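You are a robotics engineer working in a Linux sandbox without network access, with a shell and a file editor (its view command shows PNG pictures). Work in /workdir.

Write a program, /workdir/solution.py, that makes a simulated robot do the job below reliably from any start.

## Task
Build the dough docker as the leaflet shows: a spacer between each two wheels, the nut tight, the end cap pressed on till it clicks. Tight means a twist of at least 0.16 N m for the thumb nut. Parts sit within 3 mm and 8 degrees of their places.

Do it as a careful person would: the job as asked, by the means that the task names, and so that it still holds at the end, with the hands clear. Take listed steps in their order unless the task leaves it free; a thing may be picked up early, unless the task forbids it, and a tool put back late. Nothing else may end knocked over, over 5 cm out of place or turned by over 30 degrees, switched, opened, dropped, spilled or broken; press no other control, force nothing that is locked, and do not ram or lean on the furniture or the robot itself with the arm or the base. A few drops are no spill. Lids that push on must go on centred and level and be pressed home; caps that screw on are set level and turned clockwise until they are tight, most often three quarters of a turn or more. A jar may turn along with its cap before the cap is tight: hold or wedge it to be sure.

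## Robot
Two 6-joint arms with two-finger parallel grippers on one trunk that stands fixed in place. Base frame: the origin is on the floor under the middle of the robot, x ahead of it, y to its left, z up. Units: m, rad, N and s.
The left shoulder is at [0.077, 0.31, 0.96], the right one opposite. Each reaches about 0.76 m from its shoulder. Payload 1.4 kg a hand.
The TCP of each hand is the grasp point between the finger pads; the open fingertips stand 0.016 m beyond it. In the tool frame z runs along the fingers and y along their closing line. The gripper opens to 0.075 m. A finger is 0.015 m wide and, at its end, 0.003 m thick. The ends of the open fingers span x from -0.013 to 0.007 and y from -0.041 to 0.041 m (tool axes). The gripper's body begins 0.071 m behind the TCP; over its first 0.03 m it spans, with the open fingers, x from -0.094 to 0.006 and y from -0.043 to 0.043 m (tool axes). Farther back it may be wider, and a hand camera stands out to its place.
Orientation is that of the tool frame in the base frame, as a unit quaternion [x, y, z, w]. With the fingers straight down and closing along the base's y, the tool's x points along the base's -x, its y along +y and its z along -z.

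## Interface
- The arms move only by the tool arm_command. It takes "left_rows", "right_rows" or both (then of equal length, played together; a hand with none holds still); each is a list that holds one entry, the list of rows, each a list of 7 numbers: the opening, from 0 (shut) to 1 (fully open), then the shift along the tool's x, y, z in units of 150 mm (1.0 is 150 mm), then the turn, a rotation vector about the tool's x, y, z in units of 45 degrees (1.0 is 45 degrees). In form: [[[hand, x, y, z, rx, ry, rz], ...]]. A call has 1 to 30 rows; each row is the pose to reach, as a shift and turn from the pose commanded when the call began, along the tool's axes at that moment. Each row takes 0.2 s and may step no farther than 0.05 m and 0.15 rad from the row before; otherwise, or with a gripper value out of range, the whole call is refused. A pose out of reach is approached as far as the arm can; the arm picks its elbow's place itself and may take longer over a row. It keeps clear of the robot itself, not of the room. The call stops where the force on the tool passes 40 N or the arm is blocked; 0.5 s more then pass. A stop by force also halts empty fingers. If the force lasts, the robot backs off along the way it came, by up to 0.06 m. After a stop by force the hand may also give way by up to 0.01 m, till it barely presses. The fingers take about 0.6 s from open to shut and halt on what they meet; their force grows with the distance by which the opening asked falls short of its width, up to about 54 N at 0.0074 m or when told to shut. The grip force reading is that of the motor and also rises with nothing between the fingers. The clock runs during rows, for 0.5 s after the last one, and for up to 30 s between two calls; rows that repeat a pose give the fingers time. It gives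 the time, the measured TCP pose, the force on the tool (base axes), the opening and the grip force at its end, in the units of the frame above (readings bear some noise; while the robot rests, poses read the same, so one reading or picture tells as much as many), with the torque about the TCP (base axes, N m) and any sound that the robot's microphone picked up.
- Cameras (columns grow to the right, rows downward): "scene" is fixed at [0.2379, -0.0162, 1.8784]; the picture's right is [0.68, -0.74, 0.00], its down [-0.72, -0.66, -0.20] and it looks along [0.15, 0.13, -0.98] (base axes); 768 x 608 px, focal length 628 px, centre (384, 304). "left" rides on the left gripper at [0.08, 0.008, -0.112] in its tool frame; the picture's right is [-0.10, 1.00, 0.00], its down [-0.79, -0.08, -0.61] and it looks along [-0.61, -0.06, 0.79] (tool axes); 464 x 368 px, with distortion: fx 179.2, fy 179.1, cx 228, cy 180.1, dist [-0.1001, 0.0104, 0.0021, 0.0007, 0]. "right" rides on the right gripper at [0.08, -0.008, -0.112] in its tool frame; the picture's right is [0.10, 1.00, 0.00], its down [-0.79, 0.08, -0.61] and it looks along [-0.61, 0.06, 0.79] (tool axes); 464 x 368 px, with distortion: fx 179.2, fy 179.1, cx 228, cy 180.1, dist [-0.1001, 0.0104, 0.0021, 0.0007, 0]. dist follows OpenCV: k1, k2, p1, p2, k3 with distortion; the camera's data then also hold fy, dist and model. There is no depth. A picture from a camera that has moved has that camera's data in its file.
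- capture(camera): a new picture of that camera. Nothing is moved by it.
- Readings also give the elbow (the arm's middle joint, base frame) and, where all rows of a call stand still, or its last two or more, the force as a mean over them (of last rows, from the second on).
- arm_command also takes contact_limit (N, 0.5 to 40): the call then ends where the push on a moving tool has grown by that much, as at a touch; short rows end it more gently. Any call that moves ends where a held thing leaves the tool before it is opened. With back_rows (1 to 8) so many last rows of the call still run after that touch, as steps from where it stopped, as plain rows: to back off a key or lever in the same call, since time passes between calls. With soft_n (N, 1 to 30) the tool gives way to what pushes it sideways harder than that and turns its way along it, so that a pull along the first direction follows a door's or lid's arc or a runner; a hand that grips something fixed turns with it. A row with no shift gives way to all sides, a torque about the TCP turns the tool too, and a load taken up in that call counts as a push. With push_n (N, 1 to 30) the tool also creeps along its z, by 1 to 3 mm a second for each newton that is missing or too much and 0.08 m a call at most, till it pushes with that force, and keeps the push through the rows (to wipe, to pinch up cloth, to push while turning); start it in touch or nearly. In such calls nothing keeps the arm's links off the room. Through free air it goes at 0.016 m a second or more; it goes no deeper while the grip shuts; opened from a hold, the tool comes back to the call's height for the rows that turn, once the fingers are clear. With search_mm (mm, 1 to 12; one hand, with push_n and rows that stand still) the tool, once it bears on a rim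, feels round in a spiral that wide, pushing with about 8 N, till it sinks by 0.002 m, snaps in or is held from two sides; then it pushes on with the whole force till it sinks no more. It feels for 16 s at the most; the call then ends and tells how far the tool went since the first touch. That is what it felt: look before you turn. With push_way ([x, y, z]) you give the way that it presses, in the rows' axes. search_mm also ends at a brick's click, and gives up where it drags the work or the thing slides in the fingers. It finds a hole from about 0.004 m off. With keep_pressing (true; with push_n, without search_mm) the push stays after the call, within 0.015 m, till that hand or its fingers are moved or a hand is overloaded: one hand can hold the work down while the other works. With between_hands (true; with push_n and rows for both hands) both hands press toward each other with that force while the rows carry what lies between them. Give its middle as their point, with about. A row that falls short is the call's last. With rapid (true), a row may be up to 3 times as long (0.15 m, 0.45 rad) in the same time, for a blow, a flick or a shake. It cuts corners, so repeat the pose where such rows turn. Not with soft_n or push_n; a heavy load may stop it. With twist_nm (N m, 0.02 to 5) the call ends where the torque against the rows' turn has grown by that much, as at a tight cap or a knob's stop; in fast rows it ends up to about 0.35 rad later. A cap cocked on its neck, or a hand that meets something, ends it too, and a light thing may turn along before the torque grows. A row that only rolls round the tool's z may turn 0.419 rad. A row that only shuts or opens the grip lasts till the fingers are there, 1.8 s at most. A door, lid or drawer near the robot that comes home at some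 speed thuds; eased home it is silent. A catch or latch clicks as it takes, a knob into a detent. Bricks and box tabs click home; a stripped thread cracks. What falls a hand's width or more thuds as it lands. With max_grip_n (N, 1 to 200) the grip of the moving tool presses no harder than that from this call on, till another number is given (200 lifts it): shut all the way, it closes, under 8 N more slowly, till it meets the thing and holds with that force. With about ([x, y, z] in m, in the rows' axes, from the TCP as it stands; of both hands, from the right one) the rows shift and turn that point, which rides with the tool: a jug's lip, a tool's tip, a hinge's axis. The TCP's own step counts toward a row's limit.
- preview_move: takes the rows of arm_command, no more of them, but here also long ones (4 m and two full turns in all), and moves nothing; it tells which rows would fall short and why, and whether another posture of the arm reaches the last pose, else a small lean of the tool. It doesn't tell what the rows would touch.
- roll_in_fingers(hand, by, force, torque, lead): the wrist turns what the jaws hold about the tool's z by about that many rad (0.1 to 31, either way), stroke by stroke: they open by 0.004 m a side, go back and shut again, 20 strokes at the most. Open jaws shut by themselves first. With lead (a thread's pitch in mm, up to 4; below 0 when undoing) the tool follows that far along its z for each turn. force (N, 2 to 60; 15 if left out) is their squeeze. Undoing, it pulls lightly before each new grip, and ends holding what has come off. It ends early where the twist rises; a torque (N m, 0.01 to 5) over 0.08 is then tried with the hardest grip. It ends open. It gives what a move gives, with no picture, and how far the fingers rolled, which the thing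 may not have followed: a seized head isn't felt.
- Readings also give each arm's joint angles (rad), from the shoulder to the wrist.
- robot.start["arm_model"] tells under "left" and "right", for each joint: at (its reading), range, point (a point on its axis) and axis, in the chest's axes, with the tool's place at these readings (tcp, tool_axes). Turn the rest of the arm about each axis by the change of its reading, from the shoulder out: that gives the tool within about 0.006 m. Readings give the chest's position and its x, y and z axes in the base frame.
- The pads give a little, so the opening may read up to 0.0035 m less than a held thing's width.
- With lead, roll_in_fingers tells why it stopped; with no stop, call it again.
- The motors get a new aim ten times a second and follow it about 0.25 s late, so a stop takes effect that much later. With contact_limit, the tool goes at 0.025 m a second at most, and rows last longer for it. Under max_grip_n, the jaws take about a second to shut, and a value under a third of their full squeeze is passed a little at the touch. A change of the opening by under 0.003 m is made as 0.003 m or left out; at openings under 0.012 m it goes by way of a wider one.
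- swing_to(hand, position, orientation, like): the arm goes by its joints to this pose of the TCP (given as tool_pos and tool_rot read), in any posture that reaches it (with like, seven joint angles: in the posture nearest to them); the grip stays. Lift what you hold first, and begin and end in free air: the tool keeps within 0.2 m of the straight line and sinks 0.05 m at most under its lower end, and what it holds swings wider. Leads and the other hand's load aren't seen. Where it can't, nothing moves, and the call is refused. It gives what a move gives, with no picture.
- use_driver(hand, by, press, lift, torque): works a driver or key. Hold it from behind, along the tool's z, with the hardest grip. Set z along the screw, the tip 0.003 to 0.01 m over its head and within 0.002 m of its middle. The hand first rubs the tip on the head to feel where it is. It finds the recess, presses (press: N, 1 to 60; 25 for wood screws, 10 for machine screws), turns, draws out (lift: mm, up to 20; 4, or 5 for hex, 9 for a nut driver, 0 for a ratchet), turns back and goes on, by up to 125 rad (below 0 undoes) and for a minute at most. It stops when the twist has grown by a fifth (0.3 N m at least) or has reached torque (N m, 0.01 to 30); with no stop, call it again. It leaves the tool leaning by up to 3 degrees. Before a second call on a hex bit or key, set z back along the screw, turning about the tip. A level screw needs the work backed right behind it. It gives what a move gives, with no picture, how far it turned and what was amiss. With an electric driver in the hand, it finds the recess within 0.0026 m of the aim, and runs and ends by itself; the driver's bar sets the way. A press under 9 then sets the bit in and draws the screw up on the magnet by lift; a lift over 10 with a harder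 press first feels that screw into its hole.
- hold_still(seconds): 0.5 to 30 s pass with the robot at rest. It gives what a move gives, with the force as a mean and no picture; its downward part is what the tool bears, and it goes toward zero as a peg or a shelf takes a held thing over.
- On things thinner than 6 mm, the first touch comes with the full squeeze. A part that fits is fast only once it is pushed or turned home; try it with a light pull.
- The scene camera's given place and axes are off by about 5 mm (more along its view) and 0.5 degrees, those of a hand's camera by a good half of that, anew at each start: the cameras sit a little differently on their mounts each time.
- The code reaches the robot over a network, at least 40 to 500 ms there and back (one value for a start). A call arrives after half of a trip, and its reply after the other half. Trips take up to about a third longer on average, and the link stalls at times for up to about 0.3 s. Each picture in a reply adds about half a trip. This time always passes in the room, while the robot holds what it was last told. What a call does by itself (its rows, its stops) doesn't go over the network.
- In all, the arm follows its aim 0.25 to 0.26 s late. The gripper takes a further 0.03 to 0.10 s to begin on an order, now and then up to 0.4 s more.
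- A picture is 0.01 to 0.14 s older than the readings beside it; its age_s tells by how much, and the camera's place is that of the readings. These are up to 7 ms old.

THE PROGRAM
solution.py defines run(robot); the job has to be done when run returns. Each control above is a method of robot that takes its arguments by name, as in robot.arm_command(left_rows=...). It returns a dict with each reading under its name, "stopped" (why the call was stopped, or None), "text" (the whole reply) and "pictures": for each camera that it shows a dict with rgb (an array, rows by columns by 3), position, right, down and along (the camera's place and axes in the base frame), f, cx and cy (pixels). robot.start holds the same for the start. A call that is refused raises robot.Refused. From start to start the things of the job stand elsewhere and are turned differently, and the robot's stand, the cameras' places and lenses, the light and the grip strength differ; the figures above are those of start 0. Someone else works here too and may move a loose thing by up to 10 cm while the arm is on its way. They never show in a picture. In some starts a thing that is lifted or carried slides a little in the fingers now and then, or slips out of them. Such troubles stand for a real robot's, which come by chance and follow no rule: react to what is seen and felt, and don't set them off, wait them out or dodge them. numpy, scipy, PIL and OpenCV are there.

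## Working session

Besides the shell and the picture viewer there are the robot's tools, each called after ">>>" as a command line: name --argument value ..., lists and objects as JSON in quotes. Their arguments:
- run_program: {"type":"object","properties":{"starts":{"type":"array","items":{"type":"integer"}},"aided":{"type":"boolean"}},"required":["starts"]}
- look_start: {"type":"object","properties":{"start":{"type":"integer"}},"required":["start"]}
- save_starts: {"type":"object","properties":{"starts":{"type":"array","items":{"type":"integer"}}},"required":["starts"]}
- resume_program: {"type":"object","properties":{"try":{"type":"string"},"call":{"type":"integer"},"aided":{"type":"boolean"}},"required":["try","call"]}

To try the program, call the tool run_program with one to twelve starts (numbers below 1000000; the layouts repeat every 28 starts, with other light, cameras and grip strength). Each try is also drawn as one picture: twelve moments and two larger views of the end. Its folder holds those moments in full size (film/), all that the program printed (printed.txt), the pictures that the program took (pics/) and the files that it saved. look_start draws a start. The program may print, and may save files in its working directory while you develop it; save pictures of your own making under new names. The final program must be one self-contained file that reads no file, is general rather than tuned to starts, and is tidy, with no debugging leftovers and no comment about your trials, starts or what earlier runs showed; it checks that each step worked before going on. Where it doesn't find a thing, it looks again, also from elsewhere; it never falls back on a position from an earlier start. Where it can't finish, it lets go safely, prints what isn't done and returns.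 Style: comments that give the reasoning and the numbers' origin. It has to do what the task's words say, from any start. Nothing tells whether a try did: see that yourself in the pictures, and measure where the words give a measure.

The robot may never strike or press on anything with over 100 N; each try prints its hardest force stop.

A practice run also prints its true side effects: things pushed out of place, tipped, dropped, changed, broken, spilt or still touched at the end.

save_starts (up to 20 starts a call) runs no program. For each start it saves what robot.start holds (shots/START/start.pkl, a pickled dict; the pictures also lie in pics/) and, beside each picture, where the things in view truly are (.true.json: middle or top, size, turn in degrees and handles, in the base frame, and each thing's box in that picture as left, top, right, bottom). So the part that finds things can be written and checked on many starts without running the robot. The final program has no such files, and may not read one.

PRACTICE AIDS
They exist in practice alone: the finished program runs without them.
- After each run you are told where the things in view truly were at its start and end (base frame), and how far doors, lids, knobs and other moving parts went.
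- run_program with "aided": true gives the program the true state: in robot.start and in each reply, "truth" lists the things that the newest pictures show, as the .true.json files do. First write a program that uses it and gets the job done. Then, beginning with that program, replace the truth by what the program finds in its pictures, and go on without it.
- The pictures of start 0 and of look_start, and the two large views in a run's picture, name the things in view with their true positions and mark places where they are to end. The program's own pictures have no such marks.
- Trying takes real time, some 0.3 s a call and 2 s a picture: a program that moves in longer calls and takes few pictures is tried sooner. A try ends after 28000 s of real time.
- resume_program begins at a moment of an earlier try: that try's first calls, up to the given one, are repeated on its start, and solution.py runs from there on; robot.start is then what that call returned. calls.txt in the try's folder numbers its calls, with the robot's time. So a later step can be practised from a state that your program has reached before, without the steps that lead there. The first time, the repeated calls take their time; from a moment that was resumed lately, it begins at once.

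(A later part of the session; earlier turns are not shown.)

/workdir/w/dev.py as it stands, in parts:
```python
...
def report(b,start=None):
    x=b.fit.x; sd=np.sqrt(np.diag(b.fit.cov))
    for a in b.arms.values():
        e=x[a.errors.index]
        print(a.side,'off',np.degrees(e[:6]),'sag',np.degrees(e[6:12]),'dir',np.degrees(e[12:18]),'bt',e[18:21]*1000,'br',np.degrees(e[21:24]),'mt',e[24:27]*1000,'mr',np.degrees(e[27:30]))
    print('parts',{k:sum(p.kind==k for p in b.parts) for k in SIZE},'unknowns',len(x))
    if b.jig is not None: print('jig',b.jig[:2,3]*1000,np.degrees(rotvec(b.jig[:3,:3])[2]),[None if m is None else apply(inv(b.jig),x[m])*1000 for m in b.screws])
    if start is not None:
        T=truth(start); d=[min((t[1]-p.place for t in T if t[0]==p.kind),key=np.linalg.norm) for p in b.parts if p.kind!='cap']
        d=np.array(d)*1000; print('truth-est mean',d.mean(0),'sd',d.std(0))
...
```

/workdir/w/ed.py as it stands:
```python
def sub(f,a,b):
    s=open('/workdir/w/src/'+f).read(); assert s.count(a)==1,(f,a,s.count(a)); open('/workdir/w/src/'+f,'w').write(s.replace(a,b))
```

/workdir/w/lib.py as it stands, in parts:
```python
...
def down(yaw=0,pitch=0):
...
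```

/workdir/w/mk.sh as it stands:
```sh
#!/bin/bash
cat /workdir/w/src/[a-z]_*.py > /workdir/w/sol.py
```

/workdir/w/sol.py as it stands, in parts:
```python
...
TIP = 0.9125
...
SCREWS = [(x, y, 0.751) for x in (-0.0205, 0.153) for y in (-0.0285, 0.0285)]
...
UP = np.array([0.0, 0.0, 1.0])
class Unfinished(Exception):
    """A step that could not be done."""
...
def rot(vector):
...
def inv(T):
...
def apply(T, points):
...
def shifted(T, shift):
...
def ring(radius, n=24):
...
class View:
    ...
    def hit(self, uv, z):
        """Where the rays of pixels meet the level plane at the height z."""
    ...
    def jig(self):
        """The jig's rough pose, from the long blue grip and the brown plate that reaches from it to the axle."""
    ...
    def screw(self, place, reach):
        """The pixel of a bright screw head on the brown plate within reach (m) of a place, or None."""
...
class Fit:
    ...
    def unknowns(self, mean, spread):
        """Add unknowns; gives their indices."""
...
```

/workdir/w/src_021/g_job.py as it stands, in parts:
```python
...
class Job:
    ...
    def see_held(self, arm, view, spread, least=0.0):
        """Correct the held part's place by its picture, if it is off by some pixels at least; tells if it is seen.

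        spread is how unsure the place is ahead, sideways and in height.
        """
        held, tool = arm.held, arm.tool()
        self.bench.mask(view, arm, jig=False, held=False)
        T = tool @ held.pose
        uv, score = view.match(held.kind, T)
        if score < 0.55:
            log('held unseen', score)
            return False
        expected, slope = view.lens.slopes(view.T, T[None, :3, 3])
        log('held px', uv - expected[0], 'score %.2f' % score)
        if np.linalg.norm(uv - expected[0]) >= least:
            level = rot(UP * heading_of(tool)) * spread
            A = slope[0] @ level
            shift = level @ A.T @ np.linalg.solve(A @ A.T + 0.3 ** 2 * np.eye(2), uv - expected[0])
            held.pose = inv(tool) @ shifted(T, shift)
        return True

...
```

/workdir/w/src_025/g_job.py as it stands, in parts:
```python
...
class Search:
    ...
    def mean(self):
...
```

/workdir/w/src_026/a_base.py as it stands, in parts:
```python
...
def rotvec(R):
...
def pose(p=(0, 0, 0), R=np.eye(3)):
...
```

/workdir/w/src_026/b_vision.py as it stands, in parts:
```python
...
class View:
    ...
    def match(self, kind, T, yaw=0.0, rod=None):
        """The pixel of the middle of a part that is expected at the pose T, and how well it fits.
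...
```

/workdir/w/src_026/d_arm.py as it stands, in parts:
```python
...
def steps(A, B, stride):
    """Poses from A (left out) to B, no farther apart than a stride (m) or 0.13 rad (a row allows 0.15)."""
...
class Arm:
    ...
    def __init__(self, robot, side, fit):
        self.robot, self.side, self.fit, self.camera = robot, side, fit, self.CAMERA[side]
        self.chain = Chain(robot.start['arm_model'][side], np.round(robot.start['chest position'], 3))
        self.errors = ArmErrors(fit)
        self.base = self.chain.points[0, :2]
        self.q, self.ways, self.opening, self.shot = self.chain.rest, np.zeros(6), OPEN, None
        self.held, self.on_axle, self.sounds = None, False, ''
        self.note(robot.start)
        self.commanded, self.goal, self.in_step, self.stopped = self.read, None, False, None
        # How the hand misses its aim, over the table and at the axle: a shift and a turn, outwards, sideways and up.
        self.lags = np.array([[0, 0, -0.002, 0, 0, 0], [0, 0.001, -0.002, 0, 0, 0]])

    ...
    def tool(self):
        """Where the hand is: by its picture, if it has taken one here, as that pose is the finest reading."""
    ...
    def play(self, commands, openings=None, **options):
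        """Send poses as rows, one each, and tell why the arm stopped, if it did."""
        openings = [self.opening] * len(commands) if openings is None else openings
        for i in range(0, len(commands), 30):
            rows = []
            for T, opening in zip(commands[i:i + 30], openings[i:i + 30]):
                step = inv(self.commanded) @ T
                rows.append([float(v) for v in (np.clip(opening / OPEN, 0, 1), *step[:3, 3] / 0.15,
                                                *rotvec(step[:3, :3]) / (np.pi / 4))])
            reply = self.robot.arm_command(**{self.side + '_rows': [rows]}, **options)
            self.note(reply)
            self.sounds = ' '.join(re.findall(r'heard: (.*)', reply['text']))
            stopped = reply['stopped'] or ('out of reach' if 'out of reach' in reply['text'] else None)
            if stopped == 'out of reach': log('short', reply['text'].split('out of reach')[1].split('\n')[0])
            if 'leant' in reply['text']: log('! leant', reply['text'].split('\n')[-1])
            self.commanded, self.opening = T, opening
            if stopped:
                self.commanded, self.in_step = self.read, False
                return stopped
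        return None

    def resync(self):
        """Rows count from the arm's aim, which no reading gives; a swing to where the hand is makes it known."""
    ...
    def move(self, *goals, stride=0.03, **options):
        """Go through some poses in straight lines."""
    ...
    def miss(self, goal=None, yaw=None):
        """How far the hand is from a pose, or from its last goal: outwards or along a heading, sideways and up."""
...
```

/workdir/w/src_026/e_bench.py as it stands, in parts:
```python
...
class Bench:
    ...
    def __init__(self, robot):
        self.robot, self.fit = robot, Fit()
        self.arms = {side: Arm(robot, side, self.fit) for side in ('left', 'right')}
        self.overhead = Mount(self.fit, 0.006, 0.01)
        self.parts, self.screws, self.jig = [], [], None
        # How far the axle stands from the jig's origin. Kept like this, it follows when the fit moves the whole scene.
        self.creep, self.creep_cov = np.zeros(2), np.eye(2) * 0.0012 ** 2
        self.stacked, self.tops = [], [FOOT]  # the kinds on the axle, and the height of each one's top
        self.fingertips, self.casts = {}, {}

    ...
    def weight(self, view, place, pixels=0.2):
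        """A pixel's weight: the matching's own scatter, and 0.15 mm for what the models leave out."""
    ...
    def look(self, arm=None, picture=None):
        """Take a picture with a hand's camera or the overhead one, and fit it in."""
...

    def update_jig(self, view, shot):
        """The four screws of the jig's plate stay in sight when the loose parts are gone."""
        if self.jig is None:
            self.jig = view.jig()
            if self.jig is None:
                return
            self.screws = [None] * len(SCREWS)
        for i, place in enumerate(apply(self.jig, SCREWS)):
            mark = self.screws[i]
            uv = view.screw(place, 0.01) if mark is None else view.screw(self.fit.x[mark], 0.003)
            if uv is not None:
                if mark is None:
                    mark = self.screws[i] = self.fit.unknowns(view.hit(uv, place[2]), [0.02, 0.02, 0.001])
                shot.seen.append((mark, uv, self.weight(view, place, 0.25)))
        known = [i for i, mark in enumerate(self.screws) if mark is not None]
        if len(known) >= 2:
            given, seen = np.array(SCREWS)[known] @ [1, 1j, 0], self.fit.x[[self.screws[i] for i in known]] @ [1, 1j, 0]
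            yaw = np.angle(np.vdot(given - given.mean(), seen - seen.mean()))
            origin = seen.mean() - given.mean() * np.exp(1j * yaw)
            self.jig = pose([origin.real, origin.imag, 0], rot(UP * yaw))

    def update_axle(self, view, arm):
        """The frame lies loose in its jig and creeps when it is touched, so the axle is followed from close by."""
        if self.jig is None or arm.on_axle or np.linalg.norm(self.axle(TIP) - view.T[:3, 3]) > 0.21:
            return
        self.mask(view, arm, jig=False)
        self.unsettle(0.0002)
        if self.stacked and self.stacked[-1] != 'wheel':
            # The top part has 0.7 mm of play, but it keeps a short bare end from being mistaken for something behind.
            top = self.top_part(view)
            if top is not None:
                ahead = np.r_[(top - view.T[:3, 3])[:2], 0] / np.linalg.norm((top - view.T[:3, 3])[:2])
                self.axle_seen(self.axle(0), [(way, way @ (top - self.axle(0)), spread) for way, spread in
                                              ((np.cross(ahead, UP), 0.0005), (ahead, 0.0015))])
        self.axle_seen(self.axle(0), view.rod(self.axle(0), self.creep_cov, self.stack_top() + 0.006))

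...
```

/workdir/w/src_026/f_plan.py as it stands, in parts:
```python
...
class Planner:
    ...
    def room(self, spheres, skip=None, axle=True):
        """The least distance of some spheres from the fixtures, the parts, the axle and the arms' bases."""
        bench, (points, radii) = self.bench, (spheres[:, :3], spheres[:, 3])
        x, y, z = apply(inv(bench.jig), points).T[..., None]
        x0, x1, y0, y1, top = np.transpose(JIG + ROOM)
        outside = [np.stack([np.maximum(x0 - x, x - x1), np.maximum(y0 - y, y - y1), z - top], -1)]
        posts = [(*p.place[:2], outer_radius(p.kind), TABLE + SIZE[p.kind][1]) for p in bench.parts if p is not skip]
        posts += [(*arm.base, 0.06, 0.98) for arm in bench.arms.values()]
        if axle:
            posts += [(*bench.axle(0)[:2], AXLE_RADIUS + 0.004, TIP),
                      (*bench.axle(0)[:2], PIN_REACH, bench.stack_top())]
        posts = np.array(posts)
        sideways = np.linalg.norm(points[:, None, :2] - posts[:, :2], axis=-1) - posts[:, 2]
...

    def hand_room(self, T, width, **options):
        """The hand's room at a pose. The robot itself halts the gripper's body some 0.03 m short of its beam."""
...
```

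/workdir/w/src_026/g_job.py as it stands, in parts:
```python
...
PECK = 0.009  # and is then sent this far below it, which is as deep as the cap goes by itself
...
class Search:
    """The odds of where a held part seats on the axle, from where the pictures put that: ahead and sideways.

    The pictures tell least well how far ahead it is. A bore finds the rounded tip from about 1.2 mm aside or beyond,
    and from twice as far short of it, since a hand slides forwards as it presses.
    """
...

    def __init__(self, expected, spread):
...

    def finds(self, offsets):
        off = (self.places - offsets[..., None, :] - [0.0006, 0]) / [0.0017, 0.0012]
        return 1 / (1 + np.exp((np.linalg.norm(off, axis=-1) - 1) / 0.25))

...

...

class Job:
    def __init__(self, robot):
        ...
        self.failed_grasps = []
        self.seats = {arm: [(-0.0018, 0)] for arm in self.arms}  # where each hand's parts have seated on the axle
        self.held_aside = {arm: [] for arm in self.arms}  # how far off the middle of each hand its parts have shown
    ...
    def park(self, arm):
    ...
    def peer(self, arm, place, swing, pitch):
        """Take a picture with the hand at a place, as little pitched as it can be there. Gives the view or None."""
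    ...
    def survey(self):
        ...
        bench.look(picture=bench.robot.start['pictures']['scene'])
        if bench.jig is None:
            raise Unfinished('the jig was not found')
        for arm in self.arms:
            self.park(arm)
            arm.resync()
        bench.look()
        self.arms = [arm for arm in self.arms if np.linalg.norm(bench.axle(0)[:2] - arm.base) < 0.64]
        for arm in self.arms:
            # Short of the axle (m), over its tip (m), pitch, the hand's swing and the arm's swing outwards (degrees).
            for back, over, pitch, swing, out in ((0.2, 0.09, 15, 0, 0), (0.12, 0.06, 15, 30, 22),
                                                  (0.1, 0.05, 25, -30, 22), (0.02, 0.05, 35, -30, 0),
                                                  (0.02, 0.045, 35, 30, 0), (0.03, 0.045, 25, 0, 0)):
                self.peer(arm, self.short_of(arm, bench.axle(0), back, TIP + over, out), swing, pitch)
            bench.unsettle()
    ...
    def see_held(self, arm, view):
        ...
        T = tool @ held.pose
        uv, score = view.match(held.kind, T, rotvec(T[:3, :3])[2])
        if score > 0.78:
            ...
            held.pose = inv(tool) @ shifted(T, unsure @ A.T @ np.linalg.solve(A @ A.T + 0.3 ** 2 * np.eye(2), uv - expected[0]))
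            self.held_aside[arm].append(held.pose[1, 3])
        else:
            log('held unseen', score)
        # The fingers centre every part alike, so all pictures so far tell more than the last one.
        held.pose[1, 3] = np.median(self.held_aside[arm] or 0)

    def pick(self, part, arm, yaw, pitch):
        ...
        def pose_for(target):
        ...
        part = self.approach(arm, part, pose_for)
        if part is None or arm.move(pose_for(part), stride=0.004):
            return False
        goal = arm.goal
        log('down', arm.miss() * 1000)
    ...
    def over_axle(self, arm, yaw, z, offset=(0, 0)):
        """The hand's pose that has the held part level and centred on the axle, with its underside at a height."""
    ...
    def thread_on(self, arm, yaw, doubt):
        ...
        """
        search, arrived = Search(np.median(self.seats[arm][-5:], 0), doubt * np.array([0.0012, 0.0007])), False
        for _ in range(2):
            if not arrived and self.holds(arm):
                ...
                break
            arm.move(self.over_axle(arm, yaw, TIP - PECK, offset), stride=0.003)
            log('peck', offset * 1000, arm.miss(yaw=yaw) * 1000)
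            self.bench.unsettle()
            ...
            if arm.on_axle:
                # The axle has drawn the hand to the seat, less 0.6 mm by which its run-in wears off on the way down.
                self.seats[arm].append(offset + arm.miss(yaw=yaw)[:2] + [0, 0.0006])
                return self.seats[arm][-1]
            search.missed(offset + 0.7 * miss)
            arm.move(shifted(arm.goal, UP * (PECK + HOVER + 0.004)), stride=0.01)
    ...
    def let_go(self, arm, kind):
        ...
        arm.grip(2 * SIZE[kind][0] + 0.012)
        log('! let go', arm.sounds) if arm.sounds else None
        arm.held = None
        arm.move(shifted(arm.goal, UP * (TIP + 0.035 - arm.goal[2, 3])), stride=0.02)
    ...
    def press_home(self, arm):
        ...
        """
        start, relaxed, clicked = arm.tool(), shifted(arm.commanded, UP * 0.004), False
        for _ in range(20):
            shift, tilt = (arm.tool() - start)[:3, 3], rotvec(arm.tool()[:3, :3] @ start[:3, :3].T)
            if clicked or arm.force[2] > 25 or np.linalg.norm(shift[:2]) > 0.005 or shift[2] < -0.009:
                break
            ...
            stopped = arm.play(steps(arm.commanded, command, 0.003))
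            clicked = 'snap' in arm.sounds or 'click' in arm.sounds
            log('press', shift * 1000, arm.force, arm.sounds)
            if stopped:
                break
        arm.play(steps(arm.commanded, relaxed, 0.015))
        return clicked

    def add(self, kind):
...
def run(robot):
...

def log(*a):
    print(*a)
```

```bash
cd /workdir/w; python - <<'E'
from ed import sub
sub('g_job.py',"uv, score = view.match(held.kind, T, rotvec(T[:3, :3])[2])","uv, score = view.match(held.kind, T)")
sub('g_job.py',"""            self.held_aside[arm].append(held.pose[1, 3])
""","""        if score > 0.9:
            self.held_aside[arm].append(held.pose[1, 3])
""")
sub('g_job.py',"""        else:
            log('held unseen', score)
""","""        if score <= 0.78: log('held unseen', score)
""")
sub('g_job.py',"""The pictures tell least well how far ahead it is. A bore finds the rounded tip from about 1.2 mm aside or beyond,
    and from twice as far short of it, since a hand slides forwards as it presses.""","""The pictures tell least well how far ahead it is. A bore finds the rounded tip from about 1.3 mm aside or beyond,
    and from twice as far short of it, since a hand slides forwards as it presses.""")
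sub('g_job.py',"[0.0006, 0]) / [0.0017, 0.0012]","[0.0008, 0]) / [0.002, 0.0013]")
sub('g_job.py',"self.seats = {arm: [(-0.0018, 0)] for arm in self.arms}  # where each hand's parts have seated on the axle","self.seats = {arm: [-0.002] for arm in self.arms}  # how far ahead each hand's parts have seated on the axle")
sub('g_job.py',"""        search, arrived = Search(np.median(self.seats[arm][-5:], 0), doubt * np.array([0.0012, 0.0007])), False
""","""        expected = np.array([np.median(self.seats[arm][-5:]), 0.0006])  # 0.6 mm of the run-in wear off on the way down
        search, arrived = Search(expected, doubt * np.array([0.0012, 0.0007])), False
""")
sub('g_job.py',"""                # The axle has drawn the hand to the seat, less 0.6 mm by which its run-in wears off on the way down.
                self.seats[arm].append(offset + arm.miss(yaw=yaw)[:2] + [0, 0.0006])
                return self.seats[arm][-1]
""","""                # The axle draws the hand along to the seat; sideways the loose frame gives way instead.
                self.seats[arm].append(offset[0] + arm.miss(yaw=yaw)[0])
                return np.array([self.seats[arm][-1], (offset[1] + expected[1]) / 2])
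""")
E
./mk.sh; grep -n -B3 -A12 "short ," ../runs/026_start1/log.txt | cut -c1-420
```

```text
217-   face 0.99 0.02
218-CK s6 call 165
219---- spacer right [ 0.3  -0.14  0.74] [33.37 30.   28.27] t 230.5
220:short , approached as far as the arm can: row 18 (row 18: the arm would meet the robot's body; short by 0.015 m and 0.0 rad)
221-travel stopped out of reach t: 306.5
222-left_tool_pos: [0.3109, 0.4655, 0.9931]
223-left_tool_rot: [-0.267, 0.96, 0.032, 0.082]
224-left_force: [2.0, 1.0, 1.5]
225-left_wrist_torque: [0.01, -0.04, 0.04]
226-left_grip_width: 0.0453
227-left_finger_force: 0.1
228-left_joint angles: [-0.571, 0.112, 0.0, 1.639, 1.213, 1.583, -0.03]
229-left_elbow: [0.102, 0.3272, 1.222]
230-right_tool_pos: [0.2871, -0.1459, 0.8032]
231-right_tool_rot: [-0.257, 0.934, 0.09, 0.23]
232-right_force: [-0.2, -1.4, 2.2]
```

```bash
cd /workdir/w; python - <<'E'
from ed import sub
# the jig is looked for again, and from elsewhere
sub('e_bench.py',"        self.parts, self.screws, self.jig = [], [], None\n","        self.parts, self.screws, self.jig = [], {}, None\n")
s=open('src/e_bench.py').read()
old=s[s.index("    def update_jig("):s.index("    def update_axle(")]
sub('e_bench.py',old,'''    def update_jig(self, view, shot):
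        """The four screws of the jig's plate give its exact pose, and stay in sight when the loose parts are gone."""
        if len(self.screws) < 2:
            rough = view.jig()
            self.jig = self.jig if rough is None else rough
            if self.jig is None:
                return
        for i, place in enumerate(apply(self.jig, SCREWS)):
            uv = view.screw(self.fit.x[self.screws[i]], 0.003) if i in self.screws else view.screw(place, 0.01)
            if uv is not None:
                if i not in self.screws:
                    self.screws[i] = self.fit.unknowns(view.hit(uv, place[2]), [0.02, 0.02, 0.001])
                shot.seen.append((self.screws[i], uv, self.weight(view, place, 0.25)))
        if len(self.screws) >= 2:
            given = np.array(SCREWS)[list(self.screws)] @ [1, 1j, 0]
            seen = self.fit.x[list(self.screws.values())] @ [1, 1j, 0]
            yaw = np.angle(np.vdot(given - given.mean(), seen - seen.mean()))
            origin = seen.mean() - given.mean() * np.exp(1j * yaw)
            self.jig = pose([origin.real, origin.imag, 0], rot(UP * yaw))

''')
sub('f_plan.py',"""        x, y, z = apply(inv(bench.jig), points).T[..., None]
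""","""        if bench.jig is None:
            return (points[:, 2] - radii).min() - TIP
        x, y, z = apply(inv(bench.jig), points).T[..., None]
""")
sub('g_job.py',"""        if bench.jig is None:
            raise Unfinished('the jig was not found')
        for arm in self.arms:
            self.park(arm)
            arm.resync()
        bench.look()
""","""        for arm in self.arms:
            self.park(arm)
            arm.resync()
        bench.look()
        for arm in self.arms:
            for way in ring(0.3, 12)[[0, 1, -1]]:
                if len(bench.screws) < 2:
                    self.peer(arm, np.r_[arm.base, 1.05] + way, 0, 30)
        if len(bench.screws) < 2:
            raise Unfinished('the jig was not found')
""")
sub('g_job.py',"""        if part is None or arm.move(pose_for(part), stride=0.004):
            return False
""","""        # The picture from close by may show that something else has come to lie in the fingers' way.
        if part is None or self.planner.hand_room(pose_for(part), arm.opening, skip=part) < -0.002:
            if part: log('! crowded')
            return False
        if arm.move(pose_for(part), stride=0.004):
            return False
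""")
sub('g_job.py',"""        start, relaxed, clicked = arm.tool(), shifted(arm.commanded, UP * 0.004), False
""","""        start, relaxed = arm.tool(), shifted(arm.commanded, UP * 0.004)
""")
sub('g_job.py',"if clicked or arm.force[2] > 25","if arm.clicked or arm.force[2] > 25")
sub('g_job.py',"""            clicked = 'snap' in arm.sounds or 'click' in arm.sounds
""","")
sub('g_job.py',"""        arm.play(steps(arm.commanded, relaxed, 0.015))
        return clicked
""","""        arm.play(steps(arm.commanded, relaxed, 0.015))
        return arm.clicked
""")
sub('d_arm.py',"self.held, self.on_axle, self.sounds = None, False, ''","self.held, self.on_axle, self.clicked = None, False, False")
sub('d_arm.py',"""            self.sounds = ' '.join(re.findall(r'heard: (.*)', reply['text']))
""","""            self.clicked |= bool(re.search(r'heard:.*(snap|click)', reply['text']))
            self.sounds = ' '.join(re.findall(r'heard: (.*)', reply['text']))  # DEV
""")
sub('g_job.py',"""            arm.move(self.over_axle(arm, yaw, TIP - PECK, offset), stride=0.003)
""","""            arm.clicked = False
            arm.move(self.over_axle(arm, yaw, TIP - PECK, offset), stride=0.003)
""")
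sub('g_job.py',"        log('! let go', arm.sounds) if arm.sounds else None\n","        if arm.sounds: log('! let go', arm.sounds)\n")
s=open('dev.py').read().replace("[None if m is None else apply(inv(b.jig),x[m])*1000 for m in b.screws]","[apply(inv(b.jig),x[m])*1000 for m in b.screws.values()]"); open('dev.py','w').write(s)
E
cat > final.py <<'E'
import re,subprocess,sys
subprocess.run(['/workdir/w/mk.sh'])
s=open('/workdir/w/sol.py').read()
s=s[:s.index('\n\ndef log(')]
s=''.join(l for l in s.splitlines(True) if not re.match(r'\s*(if .*: )?log\(',l) and not l.rstrip().endswith('# DEV'))
compile(s,'final','exec')
assert not re.search(r'(?<![.\w])log\(',s)
for i,l in enumerate(s.split('\n')):
    if len(l)>120: print('long',i+1,len(l),l.strip()[:70])
open('/workdir/w/final_solution.py','w').write(s); print(len(s.split('\n')),'lines')
E
python final.py; python t46.py 026_start2 026_start13; python -c "import pyflakes" ; python -c "import pycodestyle"
```

```text
026_start2 [ 0.1  -0.21] [0.75 0.75]
026_start13 [ 0.24 -0.05] [0.75 0.75]Traceback (most recent call last):
  File "/workdir/w/final.py", line 6, in <module>
    compile(s,'final','exec')
    ~~~~~~~^^^^^^^^^^^^^^^^^^
  File "final", line 1353
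    return not stopped
    ^^^^^^
IndentationError: expected an indented block after 'if' statement on line 1352
Traceback (most recent call last):
  File "<string>", line 1, in <module>
    import pyflakes
ModuleNotFoundError: No module named 'pyflakes'
Traceback (most recent call last):
  File "<string>", line 1, in <module>
    import pycodestyle
ModuleNotFoundError: No module named 'pycodestyle'
```

>>> save_starts --starts '[900,901,902,903,904,905,906,907,908,909,910,911,912,913,914,915,916,917,918,919]'

```text
shots/900: start.pkl, pics/000_scene.true.json, pics/000_right.true.json, pics/000_left.true.json
shots/901: start.pkl, pics/000_scene.true.json, pics/000_right.true.json, pics/000_left.true.json
shots/902: start.pkl, pics/000_scene.true.json, pics/000_right.true.json, pics/000_left.true.json
shots/903: start.pkl, pics/000_scene.true.json, pics/000_right.true.json, pics/000_left.true.json
shots/904: start.pkl, pics/000_scene.true.json, pics/000_right.true.json, pics/000_left.true.json
shots/905: start.pkl, pics/000_scene.true.json, pics/000_right.true.json, pics/000_left.true.json
shots/906: start.pkl, pics/000_scene.true.json, pics/000_right.true.json, pics/000_left.true.json
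shots/907: start.pkl, pics/000_scene.true.json, pics/000_right.true.json, pics/000_left.true.json
shots/908: start.pkl, pics/000_scene.true.json, pics/000_right.true.json, pics/000_left.true.json
shots/909: start.pkl, pics/000_scene.true.json, pics/000_right.true.json, pics/000_left.true.json
shots/910: start.pkl, pics/000_scene.true.json, pics/000_right.true.json, pics/000_left.true.json
shots/911: start.pkl, pics/000_scene.true.json, pics/000_right.true.json, pics/000_left.true.json
shots/912: start.pkl, pics/000_scene.true.json, pics/000_right.true.json, pics/000_left.true.json
shots/913: start.pkl, pics/000_scene.true.json, pics/000_right.true.json, pics/000_left.true.json
shots/914: start.pkl, pics/000_scene.true.json, pics/000_right.true.json, pics/000_left.true.json
shots/915: start.pkl, pics/000_scene.true.json, pics/000_right.true.json, pics/000_left.true.json
shots/916: start.pkl, pics/000_scene.true.json, pics/000_right.true.json, pics/000_left.true.json
shots/917: start.pkl, pics/000_scene.true.json, pics/000_right.true.json, pics/000_left.true.json
shots/918: start.pkl, pics/000_scene.true.json, pics/000_right.true.json, pics/000_left.true.json
shots/919: start.pkl, pics/000_scene.true.json, pics/000_right.true.json, pics/000_left.true.json
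```

>>> save_starts --starts '[920,921,922,923,924,925,926,927,928,929,930,931,932,933,934,935,936,937,938,939]'

```text
shots/920: start.pkl, pics/000_scene.true.json, pics/000_right.true.json, pics/000_left.true.json
shots/921: start.pkl, pics/000_scene.true.json, pics/000_right.true.json, pics/000_left.true.json
shots/922: start.pkl, pics/000_scene.true.json, pics/000_right.true.json, pics/000_left.true.json
shots/923: start.pkl, pics/000_scene.true.json, pics/000_right.true.json, pics/000_left.true.json
shots/924: start.pkl, pics/000_scene.true.json, pics/000_right.true.json, pics/000_left.true.json
shots/925: start.pkl, pics/000_scene.true.json, pics/000_right.true.json, pics/000_left.true.json
shots/926: start.pkl, pics/000_scene.true.json, pics/000_right.true.json, pics/000_left.true.json
shots/927: start.pkl, pics/000_scene.true.json, pics/000_right.true.json, pics/000_left.true.json
shots/928: start.pkl, pics/000_scene.true.json, pics/000_right.true.json, pics/000_left.true.json
shots/929: start.pkl, pics/000_scene.true.json, pics/000_right.true.json, pics/000_left.true.json
shots/930: start.pkl, pics/000_scene.true.json, pics/000_right.true.json, pics/000_left.true.json
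shots/931: start.pkl, pics/000_scene.true.json, pics/000_right.true.json, pics/000_left.true.json
shots/932: start.pkl, pics/000_scene.true.json, pics/000_right.true.json, pics/000_left.true.json
shots/933: start.pkl, pics/000_scene.true.json, pics/000_right.true.json, pics/000_left.true.json
shots/934: start.pkl, pics/000_scene.true.json, pics/000_right.true.json, pics/000_left.true.json
shots/935: start.pkl, pics/000_scene.true.json, pics/000_right.true.json, pics/000_left.true.json
shots/936: start.pkl, pics/000_scene.true.json, pics/000_right.true.json, pics/000_left.true.json
shots/937: start.pkl, pics/000_scene.true.json, pics/000_right.true.json, pics/000_left.true.json
shots/938: start.pkl, pics/000_scene.true.json, pics/000_right.true.json, pics/000_left.true.json
shots/939: start.pkl, pics/000_scene.true.json, pics/000_right.true.json, pics/000_left.true.json
```

```bash
cd /workdir; ls; ls w; wc -l w/src/*.py; cat w/final.py; cat w/mk.sh; cat solution.py
```

```text
pics
runs
shots
solution.py
start0
w
__pycache__
a.png
b.png
brief.py
cal.py
cal2.py
cal3.py
ck
cond.py
cr.py
dev.py
ed.py
final.py
layouts.pkl
lib.py
m0.jpg
m12.jpg
m18.jpg
m24.jpg
m6.jpg
mk.sh
mont.py
posed_004_start1.pkl
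posed_006_start1.pkl
r0.jpg
r16.jpg
rect.py
sol.py
sol_026.py
src
src_021
src_025
src_026
strips.pkl
t1.py
t10.py
t11.py
t12.py
t13.py
t14.py
t15.py
t16.py
t17.py
t18.py
t19.py
t2.py
t20.py
t21.py
t22.py
t23.py
t24.py
t25.py
t26.py
t27.py
t28.py
t29.py
t3.py
t30.py
t31.py
t32.py
t33.py
t34.py
t35.py
t36.py
t37.py
t4.py
t40.py
t41.py
t42.py
t43.py
t44.py
t45.py
t46.py
t47.py
t48.py
t49.py
t5.py
t50.py
t51.py
t52.py
t53.py
t54.py
t6.py
t7.py
t8.py
t9.py
tab.py
up.py
v.jpg
v2.jpg
vis.py
  125 w/src/a_base.py
  298 w/src/b_vision.py
  211 w/src/c_model.py
  156 w/src/d_arm.py
  259 w/src/e_bench.py
  250 w/src/f_plan.py
  517 w/src/g_job.py
 1816 total
import re,subprocess,sys
subprocess.run(['/workdir/w/mk.sh'])
s=open('/workdir/w/sol.py').read()
s=s[:s.index('\n\ndef log(')]
s=''.join(l for l in s.splitlines(True) if not re.match(r'\s*(if .*: )?log\(',l) and not l.rstrip().endswith('# DEV'))
compile(s,'final','exec')
assert not re.search(r'(?<![.\w])log\(',s)
for i,l in enumerate(s.split('\n')):
    if len(l)>120: print('long',i+1,len(l),l.strip()[:70])
open('/workdir/w/final_solution.py','w').write(s); print(len(s.split('\n')),'lines')
#!/bin/bash
cat /workdir/w/src/[a-z]_*.py > /workdir/w/sol.py
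import sys; sys.path.insert(0,'/workdir/w')
from dev import *
def run(robot):
    tofile()
    carry_on(DJob(Rob(robot)),robot)
```

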